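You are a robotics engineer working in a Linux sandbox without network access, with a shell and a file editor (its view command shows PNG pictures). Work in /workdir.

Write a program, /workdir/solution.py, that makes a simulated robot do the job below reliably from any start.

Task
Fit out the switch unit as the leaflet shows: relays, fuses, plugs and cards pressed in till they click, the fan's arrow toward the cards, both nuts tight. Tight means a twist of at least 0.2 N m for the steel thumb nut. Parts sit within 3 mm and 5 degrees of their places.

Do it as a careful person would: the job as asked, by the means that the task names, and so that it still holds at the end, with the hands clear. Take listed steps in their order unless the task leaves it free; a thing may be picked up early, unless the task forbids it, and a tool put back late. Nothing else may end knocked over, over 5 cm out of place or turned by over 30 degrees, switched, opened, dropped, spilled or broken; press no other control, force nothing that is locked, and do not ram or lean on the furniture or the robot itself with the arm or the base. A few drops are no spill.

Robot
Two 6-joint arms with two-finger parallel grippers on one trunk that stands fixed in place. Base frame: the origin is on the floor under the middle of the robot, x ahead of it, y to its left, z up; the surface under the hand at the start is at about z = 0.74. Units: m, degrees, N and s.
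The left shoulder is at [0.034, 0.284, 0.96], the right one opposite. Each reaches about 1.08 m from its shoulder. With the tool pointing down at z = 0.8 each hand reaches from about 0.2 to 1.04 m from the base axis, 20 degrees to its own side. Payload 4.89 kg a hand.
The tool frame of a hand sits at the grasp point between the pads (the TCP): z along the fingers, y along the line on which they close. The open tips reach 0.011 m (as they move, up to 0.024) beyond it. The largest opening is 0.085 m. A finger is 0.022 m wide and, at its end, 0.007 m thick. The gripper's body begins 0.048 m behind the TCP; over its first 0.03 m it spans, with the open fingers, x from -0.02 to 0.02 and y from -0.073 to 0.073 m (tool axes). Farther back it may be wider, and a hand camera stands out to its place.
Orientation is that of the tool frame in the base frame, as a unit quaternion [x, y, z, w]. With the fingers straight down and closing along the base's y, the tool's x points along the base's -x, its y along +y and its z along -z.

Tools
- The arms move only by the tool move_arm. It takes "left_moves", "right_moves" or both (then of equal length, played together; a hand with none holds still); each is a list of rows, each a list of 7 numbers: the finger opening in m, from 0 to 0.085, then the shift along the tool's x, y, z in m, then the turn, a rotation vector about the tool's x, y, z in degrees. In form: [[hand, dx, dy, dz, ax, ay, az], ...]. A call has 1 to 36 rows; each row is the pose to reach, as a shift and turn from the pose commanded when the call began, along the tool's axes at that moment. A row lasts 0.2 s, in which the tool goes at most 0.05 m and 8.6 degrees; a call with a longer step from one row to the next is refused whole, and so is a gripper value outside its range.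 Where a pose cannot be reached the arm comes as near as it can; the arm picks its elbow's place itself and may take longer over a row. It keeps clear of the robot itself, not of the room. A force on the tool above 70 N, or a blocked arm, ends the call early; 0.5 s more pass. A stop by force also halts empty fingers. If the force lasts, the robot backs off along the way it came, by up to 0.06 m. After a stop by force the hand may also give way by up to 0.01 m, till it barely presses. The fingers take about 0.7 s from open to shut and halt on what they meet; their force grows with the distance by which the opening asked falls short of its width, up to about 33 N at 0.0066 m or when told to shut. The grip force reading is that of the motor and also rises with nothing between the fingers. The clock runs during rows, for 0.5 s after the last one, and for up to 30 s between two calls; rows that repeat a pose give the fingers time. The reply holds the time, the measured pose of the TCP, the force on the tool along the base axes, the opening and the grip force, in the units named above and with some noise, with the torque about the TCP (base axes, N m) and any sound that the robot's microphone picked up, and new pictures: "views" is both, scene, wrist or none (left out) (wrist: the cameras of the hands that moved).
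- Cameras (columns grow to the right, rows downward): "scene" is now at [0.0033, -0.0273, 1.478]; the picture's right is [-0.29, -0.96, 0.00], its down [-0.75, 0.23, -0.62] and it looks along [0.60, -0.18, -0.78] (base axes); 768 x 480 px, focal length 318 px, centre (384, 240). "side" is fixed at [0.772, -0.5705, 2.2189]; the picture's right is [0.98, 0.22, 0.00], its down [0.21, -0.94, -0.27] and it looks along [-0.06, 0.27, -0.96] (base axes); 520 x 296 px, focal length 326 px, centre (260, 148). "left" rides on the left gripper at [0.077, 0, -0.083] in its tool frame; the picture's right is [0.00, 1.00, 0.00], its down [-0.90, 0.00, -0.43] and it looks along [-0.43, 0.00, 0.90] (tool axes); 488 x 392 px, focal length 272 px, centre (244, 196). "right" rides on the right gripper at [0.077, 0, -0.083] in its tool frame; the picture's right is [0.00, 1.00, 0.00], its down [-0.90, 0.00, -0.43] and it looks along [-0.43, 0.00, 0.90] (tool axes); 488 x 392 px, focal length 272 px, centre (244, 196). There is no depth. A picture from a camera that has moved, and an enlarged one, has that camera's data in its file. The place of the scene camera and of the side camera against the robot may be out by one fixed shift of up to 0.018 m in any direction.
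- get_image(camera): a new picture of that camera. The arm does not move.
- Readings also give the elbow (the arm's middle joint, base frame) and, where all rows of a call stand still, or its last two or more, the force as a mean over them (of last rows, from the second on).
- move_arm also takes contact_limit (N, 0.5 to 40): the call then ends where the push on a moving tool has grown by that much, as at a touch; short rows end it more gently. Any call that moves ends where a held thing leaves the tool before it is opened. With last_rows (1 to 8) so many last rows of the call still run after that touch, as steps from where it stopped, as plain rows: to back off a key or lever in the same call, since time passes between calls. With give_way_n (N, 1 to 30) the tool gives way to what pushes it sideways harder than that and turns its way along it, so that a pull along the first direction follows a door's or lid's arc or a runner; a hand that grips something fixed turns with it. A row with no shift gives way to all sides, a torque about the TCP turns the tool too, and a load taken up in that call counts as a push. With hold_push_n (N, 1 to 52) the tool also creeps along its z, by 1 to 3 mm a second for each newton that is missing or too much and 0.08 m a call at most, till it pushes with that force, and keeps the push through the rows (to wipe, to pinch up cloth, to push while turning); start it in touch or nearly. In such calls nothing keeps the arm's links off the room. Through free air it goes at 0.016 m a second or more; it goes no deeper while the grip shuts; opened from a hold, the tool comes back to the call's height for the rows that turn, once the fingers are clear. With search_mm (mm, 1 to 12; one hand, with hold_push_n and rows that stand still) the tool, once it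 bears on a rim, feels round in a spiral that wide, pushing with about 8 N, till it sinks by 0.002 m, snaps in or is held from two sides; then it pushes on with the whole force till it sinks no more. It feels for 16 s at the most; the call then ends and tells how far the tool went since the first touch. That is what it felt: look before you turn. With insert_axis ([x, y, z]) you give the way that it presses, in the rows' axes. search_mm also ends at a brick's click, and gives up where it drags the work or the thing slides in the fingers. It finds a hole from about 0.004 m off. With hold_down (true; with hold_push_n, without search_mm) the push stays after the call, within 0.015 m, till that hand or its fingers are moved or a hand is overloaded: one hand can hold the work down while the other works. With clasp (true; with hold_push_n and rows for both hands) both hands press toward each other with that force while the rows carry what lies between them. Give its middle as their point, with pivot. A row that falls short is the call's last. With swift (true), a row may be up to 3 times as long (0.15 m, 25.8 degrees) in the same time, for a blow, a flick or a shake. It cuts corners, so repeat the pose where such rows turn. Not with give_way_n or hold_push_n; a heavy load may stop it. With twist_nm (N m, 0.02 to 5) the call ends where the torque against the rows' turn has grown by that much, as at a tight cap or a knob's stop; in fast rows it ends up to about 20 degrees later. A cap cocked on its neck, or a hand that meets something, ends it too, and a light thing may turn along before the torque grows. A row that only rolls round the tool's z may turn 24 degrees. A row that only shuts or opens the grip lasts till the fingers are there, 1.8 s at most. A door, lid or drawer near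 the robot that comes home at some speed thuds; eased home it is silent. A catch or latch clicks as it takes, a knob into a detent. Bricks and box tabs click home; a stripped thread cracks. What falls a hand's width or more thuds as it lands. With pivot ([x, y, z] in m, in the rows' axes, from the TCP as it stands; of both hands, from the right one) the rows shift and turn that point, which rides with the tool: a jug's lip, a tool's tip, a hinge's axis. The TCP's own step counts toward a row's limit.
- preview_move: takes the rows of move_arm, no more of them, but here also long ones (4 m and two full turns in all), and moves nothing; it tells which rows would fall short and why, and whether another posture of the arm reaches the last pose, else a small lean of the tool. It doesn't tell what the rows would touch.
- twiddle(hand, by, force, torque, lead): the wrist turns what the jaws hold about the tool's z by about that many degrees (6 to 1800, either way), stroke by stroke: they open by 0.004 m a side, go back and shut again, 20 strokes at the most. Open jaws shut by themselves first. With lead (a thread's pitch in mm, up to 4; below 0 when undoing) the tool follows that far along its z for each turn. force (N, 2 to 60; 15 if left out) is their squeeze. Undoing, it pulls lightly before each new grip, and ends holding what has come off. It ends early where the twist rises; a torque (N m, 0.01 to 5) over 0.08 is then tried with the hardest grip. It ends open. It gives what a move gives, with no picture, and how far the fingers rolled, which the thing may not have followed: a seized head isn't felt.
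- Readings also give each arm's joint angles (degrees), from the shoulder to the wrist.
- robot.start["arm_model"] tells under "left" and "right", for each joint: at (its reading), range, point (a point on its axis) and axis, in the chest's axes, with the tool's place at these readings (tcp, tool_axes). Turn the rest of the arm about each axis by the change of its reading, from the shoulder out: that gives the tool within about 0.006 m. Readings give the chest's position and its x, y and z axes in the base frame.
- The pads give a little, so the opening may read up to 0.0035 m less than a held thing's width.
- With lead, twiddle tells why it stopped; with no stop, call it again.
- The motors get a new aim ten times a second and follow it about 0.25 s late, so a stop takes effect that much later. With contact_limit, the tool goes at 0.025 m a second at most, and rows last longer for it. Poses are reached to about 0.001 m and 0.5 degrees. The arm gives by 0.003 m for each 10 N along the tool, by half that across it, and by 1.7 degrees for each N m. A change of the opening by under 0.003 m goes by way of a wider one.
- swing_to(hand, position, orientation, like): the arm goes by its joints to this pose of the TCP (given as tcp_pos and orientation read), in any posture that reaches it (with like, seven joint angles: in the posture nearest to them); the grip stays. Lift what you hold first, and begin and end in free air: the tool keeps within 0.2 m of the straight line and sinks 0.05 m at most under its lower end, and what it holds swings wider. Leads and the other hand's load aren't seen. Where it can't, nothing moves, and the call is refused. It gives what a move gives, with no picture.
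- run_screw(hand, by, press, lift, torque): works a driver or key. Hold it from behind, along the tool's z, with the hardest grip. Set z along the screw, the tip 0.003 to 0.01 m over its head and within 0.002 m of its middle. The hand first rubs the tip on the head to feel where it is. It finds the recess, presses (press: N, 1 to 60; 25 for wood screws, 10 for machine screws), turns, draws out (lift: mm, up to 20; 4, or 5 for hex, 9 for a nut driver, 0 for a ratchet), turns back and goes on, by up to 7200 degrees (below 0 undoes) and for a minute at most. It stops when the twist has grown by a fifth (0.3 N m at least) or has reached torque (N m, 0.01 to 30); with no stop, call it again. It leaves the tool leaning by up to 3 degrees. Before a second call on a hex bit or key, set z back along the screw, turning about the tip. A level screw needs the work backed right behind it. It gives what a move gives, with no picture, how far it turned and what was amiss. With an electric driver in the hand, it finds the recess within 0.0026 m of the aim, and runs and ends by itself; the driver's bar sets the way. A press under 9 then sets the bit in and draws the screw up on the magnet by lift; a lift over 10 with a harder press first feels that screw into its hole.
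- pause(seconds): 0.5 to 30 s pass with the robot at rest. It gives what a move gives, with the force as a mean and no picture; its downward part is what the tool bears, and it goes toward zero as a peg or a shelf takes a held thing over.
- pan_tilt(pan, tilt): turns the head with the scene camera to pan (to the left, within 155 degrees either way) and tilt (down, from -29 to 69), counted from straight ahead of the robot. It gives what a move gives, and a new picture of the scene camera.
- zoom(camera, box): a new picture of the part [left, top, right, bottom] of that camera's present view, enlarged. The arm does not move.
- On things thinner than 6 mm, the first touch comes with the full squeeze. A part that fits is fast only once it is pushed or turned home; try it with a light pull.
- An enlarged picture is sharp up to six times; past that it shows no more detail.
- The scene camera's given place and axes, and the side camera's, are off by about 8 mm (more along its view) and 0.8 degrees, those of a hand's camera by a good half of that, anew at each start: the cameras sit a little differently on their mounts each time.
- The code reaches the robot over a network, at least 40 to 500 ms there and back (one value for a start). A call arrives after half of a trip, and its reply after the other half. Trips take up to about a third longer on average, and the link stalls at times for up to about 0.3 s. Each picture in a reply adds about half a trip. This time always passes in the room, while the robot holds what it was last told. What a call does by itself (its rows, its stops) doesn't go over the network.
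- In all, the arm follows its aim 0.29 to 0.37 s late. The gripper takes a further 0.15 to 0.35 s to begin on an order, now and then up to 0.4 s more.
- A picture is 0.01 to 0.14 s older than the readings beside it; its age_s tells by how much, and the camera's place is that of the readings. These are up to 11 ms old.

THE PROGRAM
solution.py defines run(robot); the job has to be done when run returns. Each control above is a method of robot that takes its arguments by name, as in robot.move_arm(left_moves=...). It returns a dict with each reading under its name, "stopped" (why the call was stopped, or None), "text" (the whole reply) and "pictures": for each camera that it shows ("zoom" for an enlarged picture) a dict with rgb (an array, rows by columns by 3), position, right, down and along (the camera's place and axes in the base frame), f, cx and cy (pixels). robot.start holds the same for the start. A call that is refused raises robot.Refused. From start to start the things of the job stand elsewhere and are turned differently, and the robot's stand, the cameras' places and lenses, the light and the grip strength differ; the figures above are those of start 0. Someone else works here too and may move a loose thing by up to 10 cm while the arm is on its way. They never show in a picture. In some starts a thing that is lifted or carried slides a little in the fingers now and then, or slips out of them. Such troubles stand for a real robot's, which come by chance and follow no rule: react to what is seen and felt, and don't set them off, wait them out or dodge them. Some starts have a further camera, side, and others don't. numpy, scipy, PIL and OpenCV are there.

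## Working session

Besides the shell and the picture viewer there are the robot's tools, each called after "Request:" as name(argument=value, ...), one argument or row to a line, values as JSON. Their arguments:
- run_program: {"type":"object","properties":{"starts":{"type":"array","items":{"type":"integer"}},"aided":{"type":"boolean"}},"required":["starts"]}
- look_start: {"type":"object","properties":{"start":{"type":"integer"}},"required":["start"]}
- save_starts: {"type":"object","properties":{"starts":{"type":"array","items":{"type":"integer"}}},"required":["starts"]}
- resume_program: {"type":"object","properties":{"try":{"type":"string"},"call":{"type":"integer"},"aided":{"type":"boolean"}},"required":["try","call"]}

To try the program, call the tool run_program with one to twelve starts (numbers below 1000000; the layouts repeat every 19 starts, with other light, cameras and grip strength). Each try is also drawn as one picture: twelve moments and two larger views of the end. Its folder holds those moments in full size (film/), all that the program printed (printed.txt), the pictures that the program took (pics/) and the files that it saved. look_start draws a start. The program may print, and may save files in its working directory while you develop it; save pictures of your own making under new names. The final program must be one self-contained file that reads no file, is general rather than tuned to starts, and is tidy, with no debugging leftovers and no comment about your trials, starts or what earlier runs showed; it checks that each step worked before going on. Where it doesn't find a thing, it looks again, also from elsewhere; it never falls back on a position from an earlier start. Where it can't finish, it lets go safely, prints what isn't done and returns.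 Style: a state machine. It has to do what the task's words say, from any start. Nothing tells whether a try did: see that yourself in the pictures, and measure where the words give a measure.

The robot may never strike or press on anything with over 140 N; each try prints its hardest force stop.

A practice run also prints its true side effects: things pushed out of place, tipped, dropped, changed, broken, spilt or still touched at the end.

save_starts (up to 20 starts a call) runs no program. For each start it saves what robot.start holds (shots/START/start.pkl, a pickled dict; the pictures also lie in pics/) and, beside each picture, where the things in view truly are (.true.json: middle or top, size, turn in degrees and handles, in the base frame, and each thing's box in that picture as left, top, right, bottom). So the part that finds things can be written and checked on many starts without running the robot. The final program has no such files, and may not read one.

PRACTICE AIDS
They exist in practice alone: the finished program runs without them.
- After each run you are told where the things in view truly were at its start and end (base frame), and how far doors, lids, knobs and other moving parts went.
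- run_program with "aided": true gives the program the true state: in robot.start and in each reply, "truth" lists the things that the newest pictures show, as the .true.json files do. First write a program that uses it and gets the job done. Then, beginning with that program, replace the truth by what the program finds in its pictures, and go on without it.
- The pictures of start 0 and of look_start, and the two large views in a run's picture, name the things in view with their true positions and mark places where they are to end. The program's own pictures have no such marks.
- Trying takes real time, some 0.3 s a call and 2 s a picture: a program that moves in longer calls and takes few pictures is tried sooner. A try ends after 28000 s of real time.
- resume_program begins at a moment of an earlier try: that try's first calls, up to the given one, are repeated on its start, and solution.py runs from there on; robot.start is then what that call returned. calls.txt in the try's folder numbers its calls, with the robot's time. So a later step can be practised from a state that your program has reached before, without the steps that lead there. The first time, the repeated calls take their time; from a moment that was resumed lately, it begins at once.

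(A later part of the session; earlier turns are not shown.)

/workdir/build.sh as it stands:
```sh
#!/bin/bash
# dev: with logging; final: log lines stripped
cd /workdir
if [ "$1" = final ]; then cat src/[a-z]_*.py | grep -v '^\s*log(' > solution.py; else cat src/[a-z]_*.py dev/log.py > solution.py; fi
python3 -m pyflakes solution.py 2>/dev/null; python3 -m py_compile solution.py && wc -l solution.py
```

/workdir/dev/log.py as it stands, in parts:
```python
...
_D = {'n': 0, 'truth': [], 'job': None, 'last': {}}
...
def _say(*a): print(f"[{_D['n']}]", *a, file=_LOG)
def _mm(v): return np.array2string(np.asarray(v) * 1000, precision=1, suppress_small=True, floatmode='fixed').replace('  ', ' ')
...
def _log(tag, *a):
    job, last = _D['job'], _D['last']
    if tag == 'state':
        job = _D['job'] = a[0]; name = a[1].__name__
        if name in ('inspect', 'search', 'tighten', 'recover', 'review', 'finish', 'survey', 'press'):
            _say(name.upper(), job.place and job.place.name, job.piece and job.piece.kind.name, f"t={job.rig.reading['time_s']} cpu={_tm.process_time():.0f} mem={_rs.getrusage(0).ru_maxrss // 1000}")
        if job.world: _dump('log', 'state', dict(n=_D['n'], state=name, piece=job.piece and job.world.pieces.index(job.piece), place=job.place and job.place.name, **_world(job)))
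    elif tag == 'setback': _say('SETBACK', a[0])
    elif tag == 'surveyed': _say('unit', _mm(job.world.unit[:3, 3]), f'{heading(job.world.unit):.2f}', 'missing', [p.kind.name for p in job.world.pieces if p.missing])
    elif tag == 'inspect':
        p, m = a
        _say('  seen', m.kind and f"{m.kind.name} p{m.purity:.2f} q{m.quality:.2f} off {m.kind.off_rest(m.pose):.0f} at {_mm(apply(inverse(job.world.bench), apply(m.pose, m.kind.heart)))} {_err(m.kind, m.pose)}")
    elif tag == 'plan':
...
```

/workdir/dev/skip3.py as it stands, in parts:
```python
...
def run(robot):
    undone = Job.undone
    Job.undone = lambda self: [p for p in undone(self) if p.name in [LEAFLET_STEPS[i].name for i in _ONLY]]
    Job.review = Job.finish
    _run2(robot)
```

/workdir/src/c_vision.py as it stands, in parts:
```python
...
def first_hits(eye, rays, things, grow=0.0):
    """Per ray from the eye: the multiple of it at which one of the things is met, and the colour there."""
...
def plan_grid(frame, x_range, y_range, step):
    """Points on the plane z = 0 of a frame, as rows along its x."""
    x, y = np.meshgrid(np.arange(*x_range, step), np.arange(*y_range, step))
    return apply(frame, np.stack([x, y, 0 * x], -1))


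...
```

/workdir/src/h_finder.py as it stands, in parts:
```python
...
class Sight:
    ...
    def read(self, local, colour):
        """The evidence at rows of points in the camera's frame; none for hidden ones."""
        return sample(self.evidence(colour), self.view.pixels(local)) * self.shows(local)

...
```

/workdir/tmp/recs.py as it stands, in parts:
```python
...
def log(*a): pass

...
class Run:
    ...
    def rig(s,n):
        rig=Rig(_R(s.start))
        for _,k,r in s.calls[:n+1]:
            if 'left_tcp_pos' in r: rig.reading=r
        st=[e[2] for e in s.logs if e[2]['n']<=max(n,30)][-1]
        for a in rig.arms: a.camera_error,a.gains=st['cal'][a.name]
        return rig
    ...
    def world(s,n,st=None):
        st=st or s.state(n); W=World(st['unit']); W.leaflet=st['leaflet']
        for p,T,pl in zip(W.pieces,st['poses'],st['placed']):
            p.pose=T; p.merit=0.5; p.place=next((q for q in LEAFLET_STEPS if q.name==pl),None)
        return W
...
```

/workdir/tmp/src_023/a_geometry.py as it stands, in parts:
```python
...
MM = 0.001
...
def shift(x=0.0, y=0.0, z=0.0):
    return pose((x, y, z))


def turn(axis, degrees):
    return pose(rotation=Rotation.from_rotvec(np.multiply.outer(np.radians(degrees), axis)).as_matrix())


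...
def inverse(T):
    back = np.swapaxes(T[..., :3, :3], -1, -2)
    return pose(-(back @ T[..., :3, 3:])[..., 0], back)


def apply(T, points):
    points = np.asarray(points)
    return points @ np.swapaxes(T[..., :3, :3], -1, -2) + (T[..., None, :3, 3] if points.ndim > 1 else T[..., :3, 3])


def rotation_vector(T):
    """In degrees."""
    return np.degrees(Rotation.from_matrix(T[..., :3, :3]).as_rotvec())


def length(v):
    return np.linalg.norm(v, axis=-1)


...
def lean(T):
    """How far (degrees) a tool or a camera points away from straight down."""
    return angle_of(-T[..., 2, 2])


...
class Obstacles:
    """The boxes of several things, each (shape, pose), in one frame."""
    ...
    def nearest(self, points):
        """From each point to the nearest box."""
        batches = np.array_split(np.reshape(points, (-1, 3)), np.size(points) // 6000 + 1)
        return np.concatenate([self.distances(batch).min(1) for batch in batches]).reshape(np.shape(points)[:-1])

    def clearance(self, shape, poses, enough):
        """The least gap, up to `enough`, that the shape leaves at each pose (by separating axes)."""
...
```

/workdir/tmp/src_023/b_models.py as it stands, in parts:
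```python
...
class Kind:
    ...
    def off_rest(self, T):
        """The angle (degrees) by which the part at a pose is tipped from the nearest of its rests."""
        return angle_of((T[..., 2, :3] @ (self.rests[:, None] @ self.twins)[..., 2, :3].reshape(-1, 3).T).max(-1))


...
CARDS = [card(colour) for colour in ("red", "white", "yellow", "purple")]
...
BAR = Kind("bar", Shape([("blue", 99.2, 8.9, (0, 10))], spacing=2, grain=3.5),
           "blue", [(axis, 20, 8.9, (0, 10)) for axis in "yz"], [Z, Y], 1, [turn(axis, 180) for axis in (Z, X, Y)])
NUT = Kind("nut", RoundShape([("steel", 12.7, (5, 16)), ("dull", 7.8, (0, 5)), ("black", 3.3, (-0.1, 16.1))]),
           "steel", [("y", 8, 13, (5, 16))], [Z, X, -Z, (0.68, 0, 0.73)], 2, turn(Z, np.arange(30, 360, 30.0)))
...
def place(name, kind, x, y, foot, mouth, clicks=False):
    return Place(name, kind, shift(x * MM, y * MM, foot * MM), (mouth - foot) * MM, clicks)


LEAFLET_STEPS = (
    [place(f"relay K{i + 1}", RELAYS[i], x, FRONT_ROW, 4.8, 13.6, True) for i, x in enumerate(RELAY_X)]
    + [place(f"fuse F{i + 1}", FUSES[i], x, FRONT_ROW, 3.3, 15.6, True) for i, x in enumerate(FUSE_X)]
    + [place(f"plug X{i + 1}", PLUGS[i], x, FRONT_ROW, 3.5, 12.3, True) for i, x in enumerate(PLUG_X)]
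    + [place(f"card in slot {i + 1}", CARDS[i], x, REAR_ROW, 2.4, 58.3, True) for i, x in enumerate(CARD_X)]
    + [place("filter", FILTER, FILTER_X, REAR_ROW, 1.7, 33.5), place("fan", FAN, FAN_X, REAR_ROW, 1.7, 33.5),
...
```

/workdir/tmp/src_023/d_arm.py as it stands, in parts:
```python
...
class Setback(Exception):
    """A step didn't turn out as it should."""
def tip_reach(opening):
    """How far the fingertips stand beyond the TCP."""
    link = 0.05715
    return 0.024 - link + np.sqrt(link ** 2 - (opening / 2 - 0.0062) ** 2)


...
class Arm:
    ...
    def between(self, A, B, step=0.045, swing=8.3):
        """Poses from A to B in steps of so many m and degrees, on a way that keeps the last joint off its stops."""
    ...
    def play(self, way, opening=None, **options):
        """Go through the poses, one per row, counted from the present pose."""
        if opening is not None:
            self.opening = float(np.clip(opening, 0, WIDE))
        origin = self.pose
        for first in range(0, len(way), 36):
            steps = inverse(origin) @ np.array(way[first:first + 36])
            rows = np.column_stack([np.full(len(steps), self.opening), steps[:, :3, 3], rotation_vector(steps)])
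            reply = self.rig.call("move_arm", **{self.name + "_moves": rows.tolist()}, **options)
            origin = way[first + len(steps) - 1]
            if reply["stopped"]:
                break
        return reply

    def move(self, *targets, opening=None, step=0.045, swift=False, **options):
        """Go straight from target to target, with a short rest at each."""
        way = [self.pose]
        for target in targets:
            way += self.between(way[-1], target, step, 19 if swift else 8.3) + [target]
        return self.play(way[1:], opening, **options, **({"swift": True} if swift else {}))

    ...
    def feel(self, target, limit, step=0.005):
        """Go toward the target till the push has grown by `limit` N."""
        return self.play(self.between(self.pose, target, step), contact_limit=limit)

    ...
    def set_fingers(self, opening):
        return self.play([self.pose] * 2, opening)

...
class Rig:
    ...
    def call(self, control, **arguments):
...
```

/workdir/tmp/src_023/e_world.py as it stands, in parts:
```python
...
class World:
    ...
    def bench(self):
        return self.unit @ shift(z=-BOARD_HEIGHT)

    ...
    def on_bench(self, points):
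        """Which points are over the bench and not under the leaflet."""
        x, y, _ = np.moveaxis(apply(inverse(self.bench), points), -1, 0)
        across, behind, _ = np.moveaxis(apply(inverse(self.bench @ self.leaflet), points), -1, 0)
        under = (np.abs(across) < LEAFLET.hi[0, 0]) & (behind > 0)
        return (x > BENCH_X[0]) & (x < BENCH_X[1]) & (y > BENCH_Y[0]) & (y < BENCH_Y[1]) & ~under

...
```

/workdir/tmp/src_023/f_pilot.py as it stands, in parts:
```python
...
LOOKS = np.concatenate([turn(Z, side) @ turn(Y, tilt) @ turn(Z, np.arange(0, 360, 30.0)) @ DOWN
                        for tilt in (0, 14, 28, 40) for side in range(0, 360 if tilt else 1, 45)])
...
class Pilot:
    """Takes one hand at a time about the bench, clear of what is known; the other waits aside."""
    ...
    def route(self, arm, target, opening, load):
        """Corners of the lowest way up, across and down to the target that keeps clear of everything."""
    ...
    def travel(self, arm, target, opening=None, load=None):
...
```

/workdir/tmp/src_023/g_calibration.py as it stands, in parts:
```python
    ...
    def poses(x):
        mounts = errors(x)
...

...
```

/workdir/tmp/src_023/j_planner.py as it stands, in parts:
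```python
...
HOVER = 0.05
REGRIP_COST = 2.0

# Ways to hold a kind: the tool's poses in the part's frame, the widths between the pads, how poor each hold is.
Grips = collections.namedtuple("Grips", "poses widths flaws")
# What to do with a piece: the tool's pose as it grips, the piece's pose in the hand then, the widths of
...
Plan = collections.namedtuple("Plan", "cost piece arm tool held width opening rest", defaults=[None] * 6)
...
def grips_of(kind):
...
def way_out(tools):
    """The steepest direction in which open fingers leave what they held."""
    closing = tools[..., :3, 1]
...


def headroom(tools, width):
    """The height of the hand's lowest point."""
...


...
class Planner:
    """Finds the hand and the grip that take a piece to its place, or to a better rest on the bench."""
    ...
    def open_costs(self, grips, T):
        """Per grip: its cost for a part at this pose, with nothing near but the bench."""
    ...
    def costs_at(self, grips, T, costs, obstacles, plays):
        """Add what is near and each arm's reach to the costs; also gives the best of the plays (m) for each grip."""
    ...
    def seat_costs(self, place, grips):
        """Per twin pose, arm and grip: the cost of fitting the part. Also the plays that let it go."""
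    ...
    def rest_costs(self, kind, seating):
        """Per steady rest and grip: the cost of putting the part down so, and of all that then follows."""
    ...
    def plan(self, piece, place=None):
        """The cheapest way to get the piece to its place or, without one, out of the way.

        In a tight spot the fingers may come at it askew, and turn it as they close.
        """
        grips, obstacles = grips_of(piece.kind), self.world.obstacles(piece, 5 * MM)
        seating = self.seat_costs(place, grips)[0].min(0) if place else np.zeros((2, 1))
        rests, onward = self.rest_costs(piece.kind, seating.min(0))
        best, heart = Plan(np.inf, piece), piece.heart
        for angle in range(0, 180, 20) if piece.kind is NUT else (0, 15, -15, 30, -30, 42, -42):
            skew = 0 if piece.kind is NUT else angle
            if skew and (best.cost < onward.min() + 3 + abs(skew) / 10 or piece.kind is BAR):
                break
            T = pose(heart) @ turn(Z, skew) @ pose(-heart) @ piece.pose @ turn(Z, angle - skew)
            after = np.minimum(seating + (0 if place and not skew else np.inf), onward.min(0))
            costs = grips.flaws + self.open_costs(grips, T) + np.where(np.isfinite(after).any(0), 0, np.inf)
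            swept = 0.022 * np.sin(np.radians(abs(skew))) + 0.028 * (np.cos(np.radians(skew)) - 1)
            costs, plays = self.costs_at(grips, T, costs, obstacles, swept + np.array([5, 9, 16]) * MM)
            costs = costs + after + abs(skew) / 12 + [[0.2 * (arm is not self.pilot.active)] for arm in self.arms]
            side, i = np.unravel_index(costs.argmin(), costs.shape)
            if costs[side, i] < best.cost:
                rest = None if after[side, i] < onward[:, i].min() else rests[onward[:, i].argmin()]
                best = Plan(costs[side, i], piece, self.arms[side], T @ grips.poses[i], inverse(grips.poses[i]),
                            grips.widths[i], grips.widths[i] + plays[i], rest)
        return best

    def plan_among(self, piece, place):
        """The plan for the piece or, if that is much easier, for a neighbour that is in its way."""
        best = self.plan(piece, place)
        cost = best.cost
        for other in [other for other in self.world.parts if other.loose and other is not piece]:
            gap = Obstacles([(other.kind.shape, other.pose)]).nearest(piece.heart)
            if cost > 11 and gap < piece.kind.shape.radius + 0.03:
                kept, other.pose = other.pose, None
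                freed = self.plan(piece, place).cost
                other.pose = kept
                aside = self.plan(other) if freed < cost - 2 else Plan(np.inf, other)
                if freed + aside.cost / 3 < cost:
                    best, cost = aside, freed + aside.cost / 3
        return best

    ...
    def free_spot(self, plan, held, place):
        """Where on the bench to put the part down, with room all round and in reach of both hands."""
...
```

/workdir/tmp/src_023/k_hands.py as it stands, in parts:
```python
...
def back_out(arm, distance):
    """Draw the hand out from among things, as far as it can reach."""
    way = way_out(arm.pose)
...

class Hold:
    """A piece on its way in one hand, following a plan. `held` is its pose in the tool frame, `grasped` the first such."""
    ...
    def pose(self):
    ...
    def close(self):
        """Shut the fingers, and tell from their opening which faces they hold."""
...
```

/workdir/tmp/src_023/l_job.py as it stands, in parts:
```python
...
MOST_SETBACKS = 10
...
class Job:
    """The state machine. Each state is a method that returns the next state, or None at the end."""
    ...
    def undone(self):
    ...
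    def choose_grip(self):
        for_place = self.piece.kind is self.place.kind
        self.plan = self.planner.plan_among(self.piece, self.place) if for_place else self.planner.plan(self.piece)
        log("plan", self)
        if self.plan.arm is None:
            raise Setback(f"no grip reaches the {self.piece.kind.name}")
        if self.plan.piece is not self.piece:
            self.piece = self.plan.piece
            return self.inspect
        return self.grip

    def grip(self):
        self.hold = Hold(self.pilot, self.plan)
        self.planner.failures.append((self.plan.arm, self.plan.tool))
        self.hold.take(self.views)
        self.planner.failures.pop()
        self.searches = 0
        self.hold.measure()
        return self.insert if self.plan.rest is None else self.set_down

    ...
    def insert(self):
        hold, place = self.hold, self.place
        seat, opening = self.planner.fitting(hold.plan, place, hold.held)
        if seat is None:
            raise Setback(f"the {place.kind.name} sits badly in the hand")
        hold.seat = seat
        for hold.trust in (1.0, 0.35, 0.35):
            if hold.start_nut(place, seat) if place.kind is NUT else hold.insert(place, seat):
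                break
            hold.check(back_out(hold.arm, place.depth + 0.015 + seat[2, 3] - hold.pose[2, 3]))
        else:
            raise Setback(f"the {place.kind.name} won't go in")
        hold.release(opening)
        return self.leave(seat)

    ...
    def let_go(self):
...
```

View /workdir/tmp/a.png

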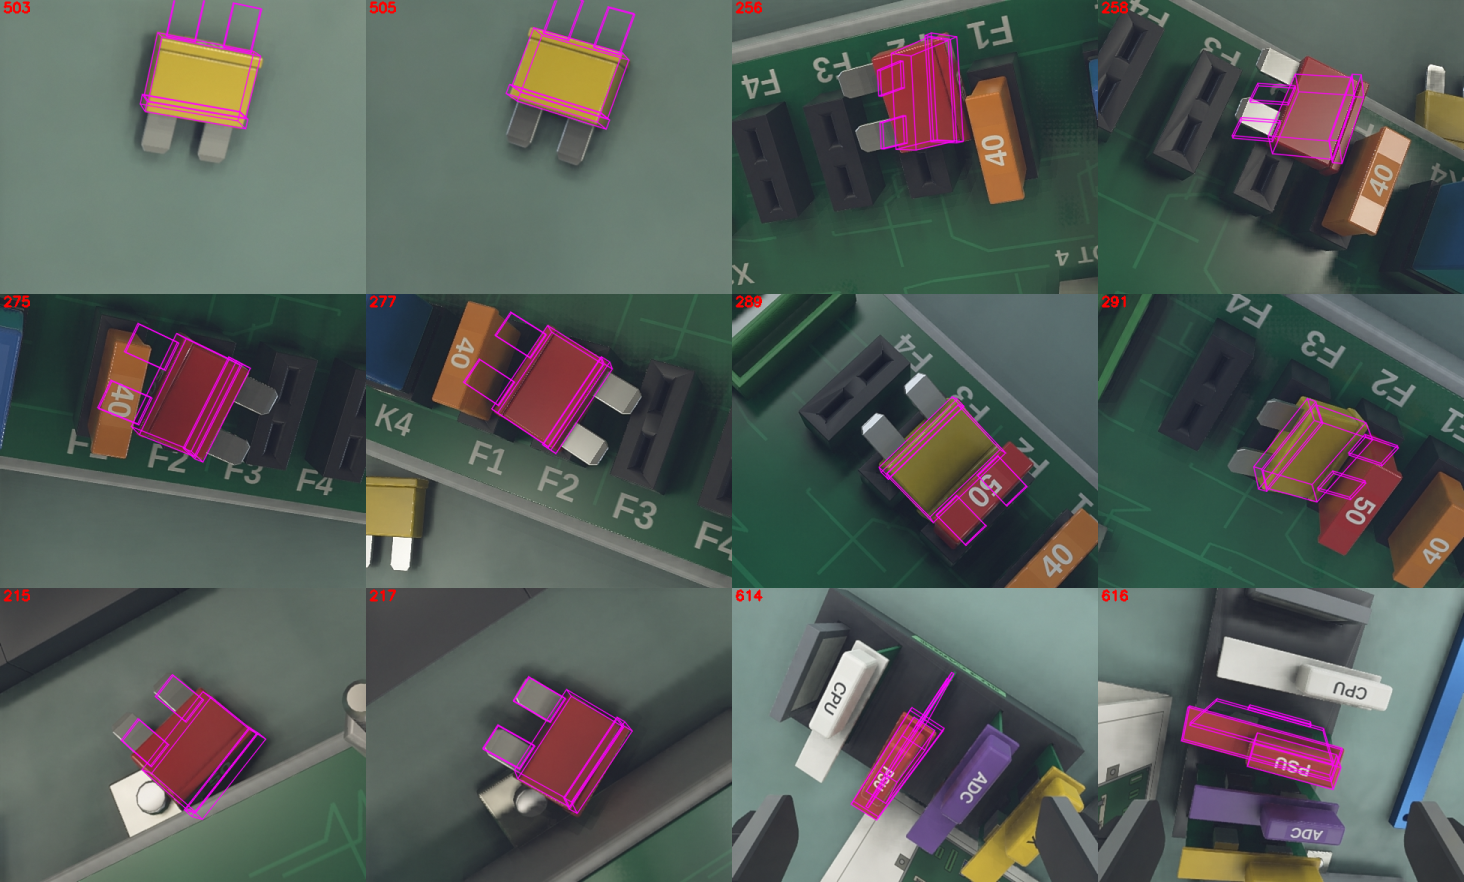

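```bash
cd /workdir && sed -n 1,100p src/a_geometry.py | grep -v '^\s*$'; sed -n 136,166p src/a_geometry.py; sed -n 188,204p src/a_geometry.py; sed -n 222,262p src/a_geometry.py
```

```text
"""Fits out the switch unit: relays, fuses, plugs, cards, fan, filter, retaining bar and thumb nuts.
The hand cameras are calibrated on the unit and survey the bench. A state machine then takes each part
through plan, grip, carry, insert and verify, by way of the bench where one grip or one hand won't do.
"""
import collections
import contextlib
import functools
import itertools
import cv2
import numpy as np
from scipy.spatial.transform import Rotation
cv2.setNumThreads(1)
MM = 0.001
X, Y, Z = np.eye(3)
# ---------------------------------------------------------------- poses (4 x 4, or stacks of them)
def pose(position=(0, 0, 0), rotation=np.eye(3)):
    T = np.zeros(np.broadcast_shapes(np.shape(position)[:-1], np.shape(rotation)[:-2]) + (4, 4))
    T[..., :3, :3], T[..., :3, 3], T[..., 3, 3] = rotation, position, 1
    return T
def shift(x=0.0, y=0.0, z=0.0):
    return pose((x, y, z))
def turn(axis, degrees):
    return pose(rotation=Rotation.from_rotvec(np.multiply.outer(np.radians(degrees), axis)).as_matrix())
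def nudge(six):
    """Pose of a shift (m) and a rotation vector (rad)."""
    return pose(six[:3], cv2.Rodrigues(np.asarray(six[3:6], float))[0])
def inverse(T):
    back = np.swapaxes(T[..., :3, :3], -1, -2)
    return pose(-(back @ T[..., :3, 3:])[..., 0], back)
def apply(T, points):
    points = np.asarray(points)
    return points @ np.swapaxes(T[..., :3, :3], -1, -2) + (T[..., None, :3, 3] if points.ndim > 1 else T[..., :3, 3])
def rotation_vector(T):
    """In degrees."""
    return np.degrees(Rotation.from_matrix(T[..., :3, :3]).as_rotvec())
def length(v):
    return np.linalg.norm(v, axis=-1)
def unit_vector(v):
    return v / np.maximum(length(v), 1e-12)[..., None]
def angle_of(cosine):
    return np.degrees(np.arccos(np.clip(cosine, -1, 1)))
def gap_between(A, B):
    """Distance (m) and angle (degrees) between poses."""
    return length(A[..., :3, 3] - B[..., :3, 3]), angle_of(((A[..., :3, :3] * B[..., :3, :3]).sum((-1, -2)) - 1) / 2)
def lean(T):
    """How far (degrees) a tool or a camera points away from straight down."""
    return angle_of(-T[..., 2, 2])
def heading(T):
    """Where a frame's x axis points (degrees), seen from above."""
    return np.degrees(np.arctan2(T[..., 1, 0], T[..., 0, 0]))
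def levelled(up):
    """The shortest turn that brings the direction `up` upright."""
    axis = np.cross(up, Z)
    return turn(unit_vector(axis) if length(axis) > 1e-9 else X, angle_of(unit_vector(np.asarray(up, float))[2]))
def wrap(degrees):
    return (degrees + 180) % 360 - 180
def ramp(value, start, end):
    return np.clip((value - start) / (end - start), 0, 1)
def around(middle, half):
    return middle - half, middle + half
                    tangents.append(np.tile(direction, (count, 1)))
        return np.vstack(points), np.vstack(tangents)

    def patches(self):
        """Small patches that tile all boxes: rows of middle, outward normal times area, and box."""
        for box, (lo, hi) in enumerate(zip(self.lo, self.hi)):
            counts = np.ceil((hi - lo) / self.grain).astype(int)
            ticks = [a + (np.arange(n) + 0.5) / n * (b - a) for a, b, n in zip(lo, hi, counts)]
            for axis, (end, sign) in itertools.product(range(3), ((lo, -1), (hi, 1))):
                area = np.delete((hi - lo) / counts, axis).prod()
                for point in itertools.product(*ticks[:axis], [end[axis]], *ticks[axis + 1:]):
                    yield (*point, *np.eye(3)[axis] * sign * area, box)

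    def skin(self):
        """The patches with a clear colour: middles, normals times area (mm²), colours, and which show from each side."""
        rows = np.array(list(self.patches()))
        points, normals, colours = rows[:, :3], rows[:, 3:6] / MM ** 2, self.colours[rows[:, 6].astype(int)]
        outside = points + unit_vector(normals) * 0.05 * MM
        shows = np.array([self.cast(eye, outside - eye)[0] > 1 for eye in self.middle + SIDES])
        keep = shows.any(0) & ~np.isin(colours, ("dull", "board"))
        shows |= SIDES @ normals.T < 0
        return points[keep], normals[keep], colours[keep], shows[:, keep]

    def crossings(self, origin, rays, grow):
        """Where each ray enters and leaves each box's slab along each axis."""
        scale = (1 / np.where(np.abs(rays) < 1e-9, 1e-9, rays)).astype(np.float32).T[:, :, None]
        a = (self.lo - grow - origin).astype(np.float32).T[:, None] * scale
        b = (self.hi + grow - origin).astype(np.float32).T[:, None] * scale
        return np.minimum(a, b), np.maximum(a, b)

        return np.vstack(points), np.tile(ring[:, :3, 1], (len(points), 1))

    def lines(self):
        """Points on the rims and on the grain of flanks and top, their directions, and how much each shows from each side."""
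        rows = []
        for lo, hi in zip(self.lo, self.hi):
            for out, ahead, _ in turn(Z, np.linspace(0, 360, int(6 + 800 * hi[0]), endpoint=False))[:, :3, :3].swapaxes(1, 2):
                rows += [(out * hi[0] + Z * z, ahead, 0 * Z) for z in (lo[2], hi[2])]
                rows += [(out * hi[0] + Z * z, Z, out) for z in np.arange(lo[2] + 2.5 * MM, hi[2], 5.5 * MM)]
                rows += [(out * 0.7 * hi[0] + Z * hi[2], out, Z)]
        points, tangents, normals = np.array(rows, np.float32).swapaxes(0, 1)
        shows = np.array([self.cast(eye, points - eye, -0.05 * MM)[0] > 0.999 for eye in self.middle + SIDES])
        shows = shows * np.where(normals.any(1), (SIDES @ normals.T).clip(0), 1)
        keep = shows.any(0)
        return points[keep], tangents[keep], shows[:, keep].astype(np.float32), normals[keep].any(1)



class Obstacles:
    """The boxes of several things, each (shape, pose), in one frame."""

    def __init__(self, things):
        self.centres = np.vstack([apply(T, (shape.lo + shape.hi) / 2) for shape, T in things])
        self.halves = np.vstack([(shape.hi - shape.lo) / 2 for shape, _ in things])
        self.axes = np.vstack([np.tile(T[:3, :3], (len(shape.lo), 1, 1)) for shape, T in things])

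    def distances(self, points):
        """From each point to each box."""
        flat = self.axes.transpose(1, 0, 2).reshape(3, -1)
        local = (points @ flat).reshape(points.shape[:-1] + self.centres.shape) - np.einsum("mji,mj->mi", self.axes, self.centres)
        return length(np.maximum(np.abs(local) - self.halves, 0))

    def nearest(self, points):
        """From each point to the nearest box."""
        batches = np.array_split(np.reshape(points, (-1, 3)), np.size(points) // 6000 + 1)
        return np.concatenate([self.distances(batch).min(1) for batch in batches]).reshape(np.shape(points)[:-1])

    def clearance(self, shape, poses, enough):
        """The least gap, up to `enough`, that the shape leaves at each pose (by separating axes)."""
        gaps = np.full(len(poses), float(enough))
        centres, halves = (shape.lo + shape.hi) / 2, (shape.hi - shape.lo) / 2
        for first in range(0, len(poses), 200):
            which, box = np.nonzero(self.distances(apply(poses[first:first + 200], shape.middle)) < shape.radius + enough)
            which += first
            back = poses[which, :3, :3].transpose(0, 2, 1)
            axes, offset = back @ self.axes[box], (back @ (self.centres[box] - poses[which, :3, 3])[..., None])[..., 0]
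            extent = (np.abs(axes) @ self.halves[box][..., None])[..., 0]
            rough = functools.reduce(np.maximum, (np.abs(offset[:, i, None] - centres[:, i]) - halves[:, i]
                                                  - extent[:, i, None] for i in range(3)))
            pair, own = np.nonzero(rough < enough)
            axes, offset = axes[pair], offset[pair] - centres[own]
            theirs = axes.transpose(0, 2, 1)
            tests = unit_vector(np.concatenate([theirs] + [np.cross(e, theirs) + 1e-6 for e in np.eye(3)], 1))
            fine = (np.abs(tests @ offset[..., None]) - np.abs(tests) @ halves[own][..., None]
                    - np.abs(tests @ axes) @ self.halves[box[pair]][..., None])[..., 0].max(1)
            np.minimum.at(gaps, which[pair], np.maximum(rough[pair, own], fine))
        return gaps
```

```bash
cd /workdir && python3 - <<'E'
p='src/j_planner.py'; s=open(p).read()
s=s.replace("REGRIP_COST = 2.0\n","REGRIP_COST = 2.0\n# The cost of merely moving a piece into the open, lying as it does.\nSHIFT_COST = 15.0\n")
old=s[s.index('''        In a tight spot the fingers may come'''):s.index("    def plan_among")]
new='''        In a tight spot the fingers may come at it askew, and turn it as they close. A piece so taken, or one that is
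        propped up, isn't known well enough to go straight to its place.
        """
        kind, heart = piece.kind, piece.heart
        grips, obstacles = grips_of(kind), self.world.obstacles(piece, 5 * MM)
        seating = self.seat_costs(place, grips)[0].min(0) if place else np.zeros((2, 1))
        rests, onward = self.rest_costs(kind, seating.min(0))
        best, sure = Plan(np.inf, piece), place and (kind in CARDS or kind.off_rest(piece.pose) < 6)
        angles = range(0, 180, 20) if kind is NUT else (0,) if kind is BAR else (0, 15, -15, 30, -30, 42, -42)
        for shifting, angle in itertools.product((np.inf, SHIFT_COST), angles):
            skew = 0 if kind is NUT else angle
            if (skew and best.cost < onward.min() + 3 + abs(skew) / 10) or best.cost < shifting + 3 + abs(skew) / 10 < np.inf:
                continue
            T = pose(heart) @ turn(Z, skew) @ pose(-heart) @ piece.pose @ turn(Z, angle - skew)
            via_bench = np.minimum(onward.min(0), shifting)
            after = np.minimum(seating + (0 if sure and not skew else np.inf), via_bench)
            costs = grips.flaws + self.open_costs(grips, T) + np.where(np.isfinite(after).any(0), 0, np.inf)
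            swept = 0.022 * np.sin(np.radians(abs(skew))) + 0.028 * (np.cos(np.radians(skew)) - 1)
            costs, plays = self.costs_at(grips, T, costs, obstacles, swept + np.array([5, 9, 16]) * MM)
            costs = costs + after + abs(skew) / 12 + [[0.2 * (arm is not self.pilot.active)] for arm in self.arms]
            side, i = np.unravel_index(costs.argmin(), costs.shape)
            if costs[side, i] < best.cost:
                rest = rests[onward[:, i].argmin()] if via_bench[i] < shifting else T
                best = Plan(costs[side, i], piece, self.arms[side], T @ grips.poses[i], inverse(grips.poses[i]),
                            grips.widths[i], grips.widths[i] + plays[i], None if after[side, i] < via_bench[i] else rest)
        return best

'''
s=s.replace(old,new)
s+='''
    def dragging(self, piece):
        """The hand, its pose with the shut fingertips on top of a piece, and the way to drag it toward the open."""
        shape, things = piece.kind.shape, Obstacles(self.world.things(piece))
        ways = np.multiply.outer((0.015, 0.03, 0.045, 0.06), turn(Z, np.arange(0, 360, 15.0))[:, :3, 0])
        slid = pose(ways.reshape(-1, 3) + 2 * MM * Z) @ piece.pose
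        blocked = np.maximum.accumulate(things.clearance(shape, slid, MM).reshape(ways.shape[:2]) < -2 * MM)
        gains = things.nearest(piece.middle + ways).clip(0, 0.07) - 0.05 * blocked - ~self.world.on_bench(piece.middle + ways)
        eye = piece.middle + 9 * Z
        rays = plan_grid(pose(piece.middle), *[(-0.4 * shape.radius, 0.5 * shape.radius)] * 2, 0.4 * shape.radius).reshape(-1, 3) - eye
        depths = first_hits(eye, rays, [(shape, piece.pose)])[0]
        tops = (eye + rays * depths[:, None])[depths < 2]
        tools = (pose(tops)[:, None] @ LOOKS @ shift(z=-tip_reach(0))).reshape(-1, 4, 4)
        heights = np.repeat(tops[:, 2], len(LOOKS))
        tools = pose(np.outer(heights - headroom(tools, 0), Z)) @ tools
        costs = lean(tools) / 15 + length((tools[:, :3, 3] + tools[:, :3, 2] * tip_reach(0) - piece.middle)[:, :2]) / 0.005
        grips, obstacles = Grips(tools, np.zeros(len(tools)), None), self.world.obstacles(piece)
        costs = self.costs_at(grips, np.eye(4), costs, obstacles, (0, MM))[0]
        for way in ways.reshape(-1, 3)[np.argsort(-gains.ravel())[:12]]:
            total = costs
            for share in (0.5, 1):
                total = total + self.costs_at(grips, pose(share * way), np.zeros(len(tools)), obstacles, (0, MM))[0] / 3
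            if np.isfinite(total).any():
                side, i = np.unravel_index(total.argmin(), total.shape)
                return self.arms[side], tools[i], way
        raise Setback(f"the {piece.kind.name} is out of the fingers' reach")
'''
open(p,'w').write(s)
p='src/k_hands.py'; s=open(p).read()
s+='''

def drag(pilot, arm, tool, way):
    """Rest the shut fingertips on a loose part, which they touch at this pose of the tool, and draw it along."""
    pilot.travel(arm, pose(way_out(tool) * 0.03) @ tool, 0.0)
    arm.feel(pose(way_out(tool) * 0.008) @ tool, 3)
    arm.feel(shift(z=-0.006) @ tool, 3, 0.002)
    arm.move(shift(z=-MM) @ arm.pose)
    log("touched", arm, tool)
    arm.feel(pose(way) @ arm.pose, 12)
    log("touched", arm, tool)
    back_out(arm, HOVER)
'''
open(p,'w').write(s)
p='src/l_job.py'; s=open(p).read()
s=s.replace('''            raise Setback(f"no grip reaches the {self.piece.kind.name}")
''','''            return self.drag
''')
s=s.replace('''    def grip(self):
''','''    def drag(self):
        arm, tool, way = self.planner.dragging(self.piece)
        self.planner.failures.append((arm, tool))
        drag(self.pilot, arm, tool, way)
        raise Setback(f"no grip reached the {self.piece.kind.name}, so it was dragged aside")

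    def grip(self):
''')
s=s.replace('''        else:
            raise Setback(f"the {place.kind.name} won't go in")''','''        else:
            self.planner.failures.append((hold.arm, seat @ inverse(hold.held)))
            raise Setback(f"the {place.kind.name} won't go in")''')
open(p,'w').write(s)
E
cat > dev/drop3.py <<'E'

# dev only: drop parts late in the carry; give a step up after a few setbacks and go on with the next
_rng = np.random.default_rng(); _dropped = collections.Counter(); _carry = Hold.carry; _given_up = []
def _carry2(self, T):
    job = _D['job']
    if any(w in self.kind.name for w in _KINDS) and _dropped[job.place.name] < _TIMES and _rng.random() < _CHANCE and self.plan.rest is None:
        arm = self.arm; corners = self.pilot.route(arm, T @ inverse(self.held), arm.width, (self.kind.shape, self.held))
        way = [arm.pose]
        for c in corners: way += arm.between(way[-1], c) + [c]
        way = way[1:]
        if len(way) > 5:
            k = int((len(way) - 3) * _rng.uniform(_LATE, 1)); first = max(0, k + 3 - 36)
            if first: arm.play(way[:first])
            way = way[first:k + 3]; k -= first
            steps = inverse(arm.pose) @ np.array(way)
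            rows = np.column_stack([np.where(np.arange(len(way)) < k, 0, self.plan.width + 0.006), steps[:, :3, 3], rotation_vector(steps)])
            _dropped[job.place.name] += 1
            arm.rig.call('move_arm', **{arm.name + '_moves': rows.tolist()})
            _say('DROPPED', self.kind.name, _mm(apply(inverse(self.world.bench), apply(self.pose, self.kind.heart))))
            arm.set_fingers(0)
            raise Setback(f"the {self.kind.name} was dropped")
    _carry(self, T)
Hold.carry = _carry2
_undone = Job.undone; _finish = Job.finish
Job.undone = lambda self: [p for p in _undone(self) if p.name not in _given_up and LEAFLET_STEPS.index(p) in _ONLY] 
def finish(self):
    if self.undone():
        print('GIVEN UP', self.place.name); _say('GIVEN UP', self.place.name); _given_up.append(self.place.name)
        self.let_go(); return self.select
    return _finish(self)
Job.finish = finish; Job.review = finish; MOST_SETBACKS = 7
E
python3 - <<'E'
import re
s=open('/workdir/dev/drop3.py').read()
s=s.replace("LEAFLET_STEPS.index(p) in _ONLY] ","p.name in [LEAFLET_STEPS[i].name for i in _ONLY]]")
open('/workdir/dev/drop3.py','w').write(s)
s=open('/workdir/dev/log.py').read()
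s=s.replace("'survey', 'press')","'survey', 'press', 'drag')")
open('/workdir/dev/log.py','w').write(s)
E
./build.sh; export OMP_NUM_THREADS=1 OPENBLAS_NUM_THREADS=1; cat > tmp/p1.py <<'E'
exec(open('/workdir/tmp/recs.py').read())
import time
for a in sys.argv[1:]:
    run,n=a.split(':'); n=int(n); R=Run(run); st=[e[2] for e in R.logs if e[1]=='state' and e[2]['n']>=n and e[2]['state']=='choose_grip'][0]
    W=R.world(0,st); rig=R.rig(n); P=Pilot(rig,W); P.active=rig.right; pl=Planner(P); piece=W.pieces[st['piece']]; place=next(q for q in LEAFLET_STEPS if q.name==st['place'])
    t=time.time(); p=pl.plan_among(piece,place); t1=time.time()
    print(a,piece.kind.name,p.arm and (round(p.cost,1),p.arm.name,round(lean(p.tool)),p.width,p.opening,p.rest is not None),round(t1-t,1))
    if p.arm and p.rest is not None:
        piece0=piece.pose; piece.pose=None; sp=pl.free_spot(p,p.held,place); print('   spot',np.round(sp[:3,3],3),piece.kind.off_rest(sp)); piece.pose=piece0
    try:
        t1=time.time(); arm,tool,way=pl.dragging(piece); print('   drag',arm.name,round(lean(tool)),np.round(apply(inverse(W.bench),apply(tool,Z*tip_reach(0)))*1000),np.round(way@W.bench[:3,:3]*1000),round(time.time()-t1,1))
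    except Setback as e: print('   ',e)
E
python3 tmp/p1.py 024_start2:407 024_start3:722 024_start3:910 024_start4:1379 024_start6:336
```

```text
2535 solution.py
024_start2:407 yellow fuse (np.float64(16.8), 'right', 0, np.float64(0.0329), np.float64(0.0489), True) 1.6
   spot [ 0.48  -0.027  0.754] 0.00040818059958876905
   drag left 14 [ -57. -107.   31.] [ -0. -60.   0.] 0.4
024_start3:722 filter None 1.2
   drag right 0 [210. 116.  16.] [  0. -45.   0.] 1.3
024_start3:910 filter None 1.1
   drag right 14 [171. 116.  16.] [ 42. -42.   0.] 1.3
024_start4:1379 filter None 1.4
   drag right 0 [337.  91.  28.] [16. 58.  0.] 1.0
024_start6:336 yellow fuse (np.float64(6.4), 'right', 43, np.float64(0.0286), np.float64(0.0446), False) 0.9
   drag right 0 [  51. -220.    7.] [-0. 15. -0.] 1.3<string>:249: RuntimeWarning: invalid value encountered in multiply
```

```bash
cd /workdir && python3 - <<'E'
p='src/j_planner.py'; s=open(p).read()
s=s.replace("        tops = (eye + rays * depths[:, None])[depths < 2]\n","        tops = eye + rays[depths < 2] * depths[depths < 2, None]\n")
open(p,'w').write(s)
E
./build.sh && cat >> solution.py <<'E'
_KINDS=['relay','fuse','plug','card','filter','fan','bar']; _TIMES=1; _CHANCE=0.9; _LATE=0.35; _ONLY=range(18)
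E
cat dev/drop3.py >> solution.py; python3 -m py_compile solution.py
```

```text
2535 solution.py
```

Request:
run_program(
  starts=[21,27,29,40],
  aided=true,
)

```text
start 21: the program ran to its end; ended at 3854 s after 2378 calls; force stops 0; side effects: none; picture: runs/025_start21/film.png
truly, at the start (base frame, m): black fan cassette middle [0.526, -0.329, 0.77], turned -61.0 degrees; grey air filter middle [0.766, -0.494, 0.774], turned -93.0 degrees; blue retaining bar middle [0.653, -0.404, 0.745], turned -72.0 degrees; orange relay middle [0.491, 0.215, 0.763], turned -91.0 degrees; blue relay middle [0.511, 0.137, 0.763], turned -14.0 degrees; orange relay middle [0.728, 0.153, 0.763], turned 19.0 degrees; blue relay middle [0.596, -0.009, 0.763], turned 1.0 degrees; orange blade fuse middle [0.698, 0.21, 0.744], turned 151.0 degrees; red blade fuse middle [0.544, 0.061, 0.744], turned -43.0 degrees; yellow blade fuse middle [0.565, 0.133, 0.744], turned 67.0 degrees; blue blade fuse middle [0.67, 0.369, 0.762], turned -95.0 degrees; long link plug middle [0.806, 0.168, 0.758], turned -155.0 degrees; short link plug middle [0.931, 0.309, 0.758], turned -36.0 degrees; medium link plug middle [0.854, 0.146, 0.758], turned 165.0 degrees; red plug-in card middle [0.769, -0.421, 0.789], turned -93.0 degrees; white plug-in card middle [0.768, -0.458, 0.789], turned -93.0 degrees
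truly, at the end (base frame, m): black fan cassette middle [0.748, -0.146, 0.802], turned -90.0 degrees; grey air filter middle [0.748, -0.196, 0.802], turned 90.0 degrees; blue retaining bar middle [0.777, 0.023, 0.851], turned -90.0 degrees; orange relay middle [0.647, 0.028, 0.799], turned -90.0 degrees; blue relay middle [0.647, -0.01, 0.798], turned -90.0 degrees; orange relay middle [0.647, 0.102, 0.799], turned -90.0 degrees; blue relay middle [0.647, 0.066, 0.799], turned -90.0 degrees; orange blade fuse middle [0.647, -0.047, 0.79], turned -90.0 degrees; red blade fuse middle [0.647, -0.072, 0.79], turned -90.0 degrees; yellow blade fuse middle [0.647, -0.097, 0.79], turned 90.0 degrees; blue blade fuse middle [0.731, 0.333, 0.763], turned -132.0 degrees; long link plug middle [0.647, -0.155, 0.793], turned 89.0 degrees; short link plug middle [0.7, -0.139, 0.777], turned -90.0 degrees; medium link plug middle [0.647, -0.212, 0.792], turned -90.0 degrees; red plug-in card middle [0.673, -0.105, 0.8], turned -18.0 degrees; white plug-in card middle [0.748, 0.039, 0.819], turned -90.0 degrees
relay K1: the orange relay was dropped
relay K1: the orange relay doesn't sit in its place
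relay K2: the blue relay was dropped
relay K3: the orange relay was dropped
relay K3: the orange relay doesn't sit in its place
relay K4: the blue relay was dropped
relay K4: the blue relay doesn't sit in its place
fuse F1: the orange fuse was dropped
fuse F1: the orange fuse doesn't sit in its place
fuse F2: the red fuse was dropped
fuse F3: the yellow fuse was dropped
fuse F4: the blue fuse was dropped
fuse F4: the blue fuse has slipped out
fuse F4: the blue fuse is nowhere to be seen
fuse F4: the blue fuse is nowhere to be seen
GIVEN UP fuse F4
plug X1: the long plug was dropped
plug X2: the short plug was dropped
plug X2: the short plug doesn't sit in its place
plug X2: the short plug is nowhere to be seen
plug X2: the short plug is nowhere to be seen
GIVEN UP plug X2
plug X3: the medium plug was dropped
card in slot 1: the red card was dropped
card in slot 1: the fingers have met something
card in slot 1: the red card is nowhere to be seen
card in slot 1: the fingers have missed the red card
card in slot 1: the fingers have met something
card in slot 1: the fingers have met something
GIVEN UP card in slot 1
card in slot 3: the yellow card was dropped
card in slot 3: the yellow card doesn't sit in its place
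card in slot 3: no grip reached the yellow card, so it was dragged aside
card in slot 3: no grip reached the yellow card, so it was dragged aside
card in slot 3: no grip reached the yellow card, so it was dragged aside
card in slot 3: no grip reached the yellow card, so it was dragged aside
card in slot 3: no grip reached the yellow card, so it was dragged aside
card in slot 3: no grip reached the yellow card, so it was dragged aside
GIVEN UP card in slot 3
card in slot 4: the purple card was dropped
card in slot 4: no grip reached the purple card, so it was dragged aside
card in slot 4: the fingers have met something
card in slot 4: the fingers have met something
card in slot 4: the fingers have met something
card in slot 4: the fingers have met something
card in slot 4: the fingers have met something
card in slot 4: the fingers have met something
GIVEN UP card in slot 4
fan: the fan was dropped
bar: the bar was dropped
the unit is fitted out

start 27: the simulator could not run this start; take another

start 29: the program did not end by itself; ended at 35578 s after 21088 calls; force stops 0; side effects: none; picture: runs/025_start29/film.png
truly, at the start (base frame, m): black fan cassette middle [0.532, -0.115, 0.77], turned -141.0 degrees; grey air filter middle [0.755, -0.373, 0.774], turned -98.0 degrees; blue retaining bar middle [0.586, -0.427, 0.745], turned 179.0 degrees; orange relay middle [0.677, 0.226, 0.759], turned -89.0 degrees; blue relay middle [0.551, 0.223, 0.763], turned -27.0 degrees; orange relay middle [0.942, 0.346, 0.763], turned -155.0 degrees; blue relay middle [0.865, 0.179, 0.763], turned 113.0 degrees; orange blade fuse middle [0.567, 0.341, 0.744], turned 19.0 degrees; red blade fuse middle [0.85, 0.26, 0.744], turned 131.0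 degrees; yellow blade fuse middle [0.815, 0.211, 0.744], turned 23.0 degrees; blue blade fuse middle [0.492, 0.28, 0.744], turned 122.0 degrees; long link plug middle [0.847, 0.377, 0.758], turned 56.0 degrees; short link plug middle [0.546, 0.423, 0.758], turned 37.0 degrees; medium link plug middle [0.555, 0.174, 0.758], turned -104.0 degrees; red plug-in card middle [0.765, -0.301, 0.789], turned -98.0 degrees; white plug-in card middle [0.76, -0.337, 0.789], turned -98.0 degrees
truly, at the end (base frame, m): 
relay K1: the orange relay was dropped
relay K1: the orange relay doesn't sit in its place
relay K2: the blue relay was dropped
relay K2: the blue relay doesn't sit in its place
relay K3: the orange relay was dropped
relay K4: the blue relay was dropped
relay K4: the blue relay doesn't sit in its place
fuse F1: the orange fuse was dropped

start 40: the program did not end by itself; ended at 35414 s after 20239 calls; force stops 0; side effects: none; picture: runs/025_start40/film.png
truly, at the start (base frame, m): black fan cassette middle [0.526, -0.329, 0.77], turned -61.0 degrees; grey air filter middle [0.766, -0.494, 0.774], turned -93.0 degrees; blue retaining bar middle [0.653, -0.404, 0.745], turned -72.0 degrees; orange relay middle [0.491, 0.215, 0.763], turned -91.0 degrees; blue relay middle [0.511, 0.137, 0.763], turned -14.0 degrees; orange relay middle [0.728, 0.153, 0.763], turned 19.0 degrees; blue relay middle [0.596, -0.009, 0.763], turned 1.0 degrees; orange blade fuse middle [0.698, 0.21, 0.744], turned 151.0 degrees; red blade fuse middle [0.544, 0.061, 0.744], turned -43.0 degrees; yellow blade fuse middle [0.565, 0.133, 0.744], turned 67.0 degrees; blue blade fuse middle [0.67, 0.369, 0.762], turned -95.0 degrees; long link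 plug middle [0.806, 0.168, 0.758], turned -155.0 degrees; short link plug middle [0.931, 0.309, 0.758], turned -36.0 degrees; medium link plug middle [0.854, 0.146, 0.758], turned 165.0 degrees; red plug-in card middle [0.769, -0.421, 0.789], turned -93.0 degrees; white plug-in card middle [0.768, -0.458, 0.789], turned -93.0 degrees
truly, at the end (base frame, m): 
relay K1: the orange relay was dropped
relay K2: the blue relay was dropped
relay K3: the orange relay was dropped
relay K3: the orange relay doesn't sit in its place
relay K3: the orange relay is nowhere to be seen
relay K3: the orange relay is nowhere to be seen
GIVEN UP relay K3
relay K4: the blue relay was dropped
relay K4: the blue relay doesn't sit in its place
fuse F1: the orange fuse was dropped
fuse F2: the red fuse was dropped
```

```bash
cd /workdir; df -h /workdir | tail -1; ls -la runs/025_start29 runs/025_start40 | head -30; for s in 29 40; do echo == $s; tail -n 400 runs/025_start$s/log.txt | grep -v "shown" | head -22 | cut -c1-170; done
```

```text
/dev/vda        252G   16G   67G  19% /
runs/025_start29:
total 1102564
drwxr-xr-x   4 agent agent       4096 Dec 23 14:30 .
drwxr-xr-x 126 agent agent       4096 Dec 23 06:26 ..
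-rw-r--r--   1 agent agent     488331 Jan  1  1970 calls.txt
drwxr-xr-x   2 agent agent       4096 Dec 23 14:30 film
-rw-r--r--   1 agent agent    1289753 Jan  1  1970 film.png
-rw-r--r--   1 agent agent     599435 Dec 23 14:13 log.txt
drwxr-xr-x   2 agent agent     397312 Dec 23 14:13 pics
-rw-r--r--   1 agent agent        341 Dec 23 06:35 printed.txt
-rw-r--r--   1 agent agent 1126073595 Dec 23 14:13 rec.pks
-rw-r--r--   1 agent agent     135399 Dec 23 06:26 solution.py

runs/025_start40:
total 1023432
drwxr-xr-x   4 agent agent       4096 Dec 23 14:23 .
drwxr-xr-x 126 agent agent       4096 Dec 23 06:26 ..
-rw-r--r--   1 agent agent     468804 Jan  1  1970 calls.txt
drwxr-xr-x   2 agent agent       4096 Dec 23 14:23 film
-rw-r--r--   1 agent agent    1244282 Jan  1  1970 film.png
-rw-r--r--   1 agent agent     552769 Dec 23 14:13 log.txt
drwxr-xr-x   2 agent agent     385024 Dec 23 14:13 pics
-rw-r--r--   1 agent agent        441 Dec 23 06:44 printed.txt
-rw-r--r--   1 agent agent 1045168239 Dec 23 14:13 rec.pks
-rw-r--r--   1 agent agent     135399 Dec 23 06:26 solution.py
== 29
[20036]   hover q0.48 p0.79 d[ 0.7 -0.3 0.0]
[20040]   gripped w 9.1 F[-0.2, 0.8, 1.3] held-plan [-0.2 0.0 -2.7]
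[20042]   measure q0.28 [-0.6 -0.6 -0.1][-0.1 -0.7 -0.1] now E[-0.1 -0.3 1.2] tilt 179/178 yaw 87/87
[20046] INSPECT fuse F1 orange fuse t=33796.1 cpu=3392 mem=315
[20050]   seen orange fuse p0.57 q0.48 off 0 at [ -11.1 -249.4  6.6] E[-0.6 1.2 -1.2] tilt 180/178 yaw -93/87
[20050]   plan orange fuse 15.4 left lean 0 w 8+16 skew 0 REGRIP
[20052]   hover q0.44 p0.82 d[ 0.1 -0.5 0.0]
[20055]   gripped w 9.4 F[-0.3, 1.2, 0.8] held-plan [ 0.2 -0.0 -2.9]
[20057]   measure q0.29 [-0.4 -0.6 -0.1][-0.1 -0.3 -0.1] now E[0.4 0.1 1.3] tilt 180/178 yaw -93/87
[20061] INSPECT fuse F1 orange fuse t=33821.3 cpu=3395 mem=315
[20065]   seen orange fuse p0.56 q0.41 off 0 at [ -10.0 -250.0  6.6] E[-0.2 0.1 -0.2] tilt 180/180 yaw 87/87
[20065]   plan orange fuse 15.4 left lean 0 w 8+16 skew 0 REGRIP
[20067]   hover q0.53 p0.86 d[ 0.3 -0.2 0.0]
[20071]   gripped w 8.5 F[-0.3, 0.9, 0.2] held-plan [-1.0 0.0 -2.8]
[20073]   measure q0.31 [-0.4 -0.0 -0.0][ 0.2 -0.1 -0.1] now E[-0.5 -0.6 0.8] tilt 180/179 yaw 87/87
[20077] INSPECT fuse F1 orange fuse t=33849.1 cpu=3398 mem=315
[20081]   seen orange fuse p0.62 q0.50 off 0 at [ -9.8 -250.9  6.5] E[-1.2 -0.1 -1.2] tilt 180/179 yaw 87/87
[20081]   plan orange fuse 15.4 left lean 0 w 8+16 skew 0 REGRIP
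[20083]   hover q0.52 p0.79 d[ 0.8 -0.3 0.0]
[20087]   gripped w 9.2 F[-0.6, -0.8, 0.3] held-plan [-0.0 0.0 -2.7]
[20089]   measure q0.29 [-0.9 0.0 -0.2][ 0.2 -0.4 -0.1] now E[ 0.0 -0.7 0.9] tilt 180/179 yaw 87/87
[20093] INSPECT fuse F1 orange fuse t=33875.1 cpu=3401 mem=315
== 40
[19174]   hover q0.59 p0.83 d[-0.6 -0.8 0.0]
[19178]   gripped w 8.5 F[0.5, -0.6, 0.9] held-plan [-1.0 -0.0 -4.6]
[19180]   measure q0.28 [ 0.5 -0.3 0.2][0.0 0.7 0.1] now E[ 0.5 0.6 -1.4] tilt 179/179 yaw -27/-27
[19184] INSPECT fuse F2 red fuse t=33537.8 cpu=3338 mem=375
[19188]   seen red fuse p0.55 q0.50 off 0 at [ -42.2 -218.4  6.6] E[0.7 0.9 1.6] tilt 180/180 yaw 153/-27
[19188]   plan red fuse 15.4 right lean 0 w 8+16 skew 0 REGRIP
[19190]   hover q0.55 p0.68 d[-0.9 -1.5 0.0]
[19194]   gripped w 8.6 F[-0.3, 0.1, -0.2] held-plan [-0.5 0.0 -3.4]
[19196]   measure q0.33 [ 0.6 -0.1 0.2][-0.0 0.7 0.0] now E[-0.1 0.2 -1.3] tilt 179/180 yaw 153/-27
[19200] INSPECT fuse F2 red fuse t=33565.3 cpu=3341 mem=375
[19204]   seen red fuse p0.56 q0.51 off 0 at [ -39.3 -219.3  6.5] E[0.8 0.0 1.6] tilt 180/180 yaw -27/-27
[19204]   plan red fuse 15.4 right lean 0 w 8+16 skew 0 REGRIP
[19206]   hover q0.55 p0.81 d[-0.7 -1.1 0.0]
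[19210]   gripped w 8.7 F[-0.2, -0.6, -0.3] held-plan [ 0.7 -0.0 -2.8]
[19212]   measure q0.26 [-0.1 -0.2 -0.1][0.0 0.0 0.0] now E[-0.2 0.3 0.8] tilt 180/178 yaw -27/-27
[19216] INSPECT fuse F2 red fuse t=33593.4 cpu=3344 mem=375
[19220]   seen red fuse p0.57 q0.51 off 0 at [ -38.4 -220.2  6.5] E[0.9 0.1 1.6] tilt 180/180 yaw 153/-27
[19220]   plan red fuse 15.4 right lean 0 w 8+16 skew 0 REGRIP
[19222]   hover q0.53 p0.82 d[-0.4 -0.9 0.0]
[19226]   gripped w 8.8 F[0.4, -0.2, 0.3] held-plan [ 0.3 0.0 -3.1]
[19228]   measure q0.32 [ 0.2 -0.3 0.0][-0.1 0.8 0.1] now E[-0.2 -0.2 -0.8] tilt 179/180 yaw 153/-27
[19232] INSPECT fuse F2 red fuse t=33621.0 cpu=3347 mem=375
```

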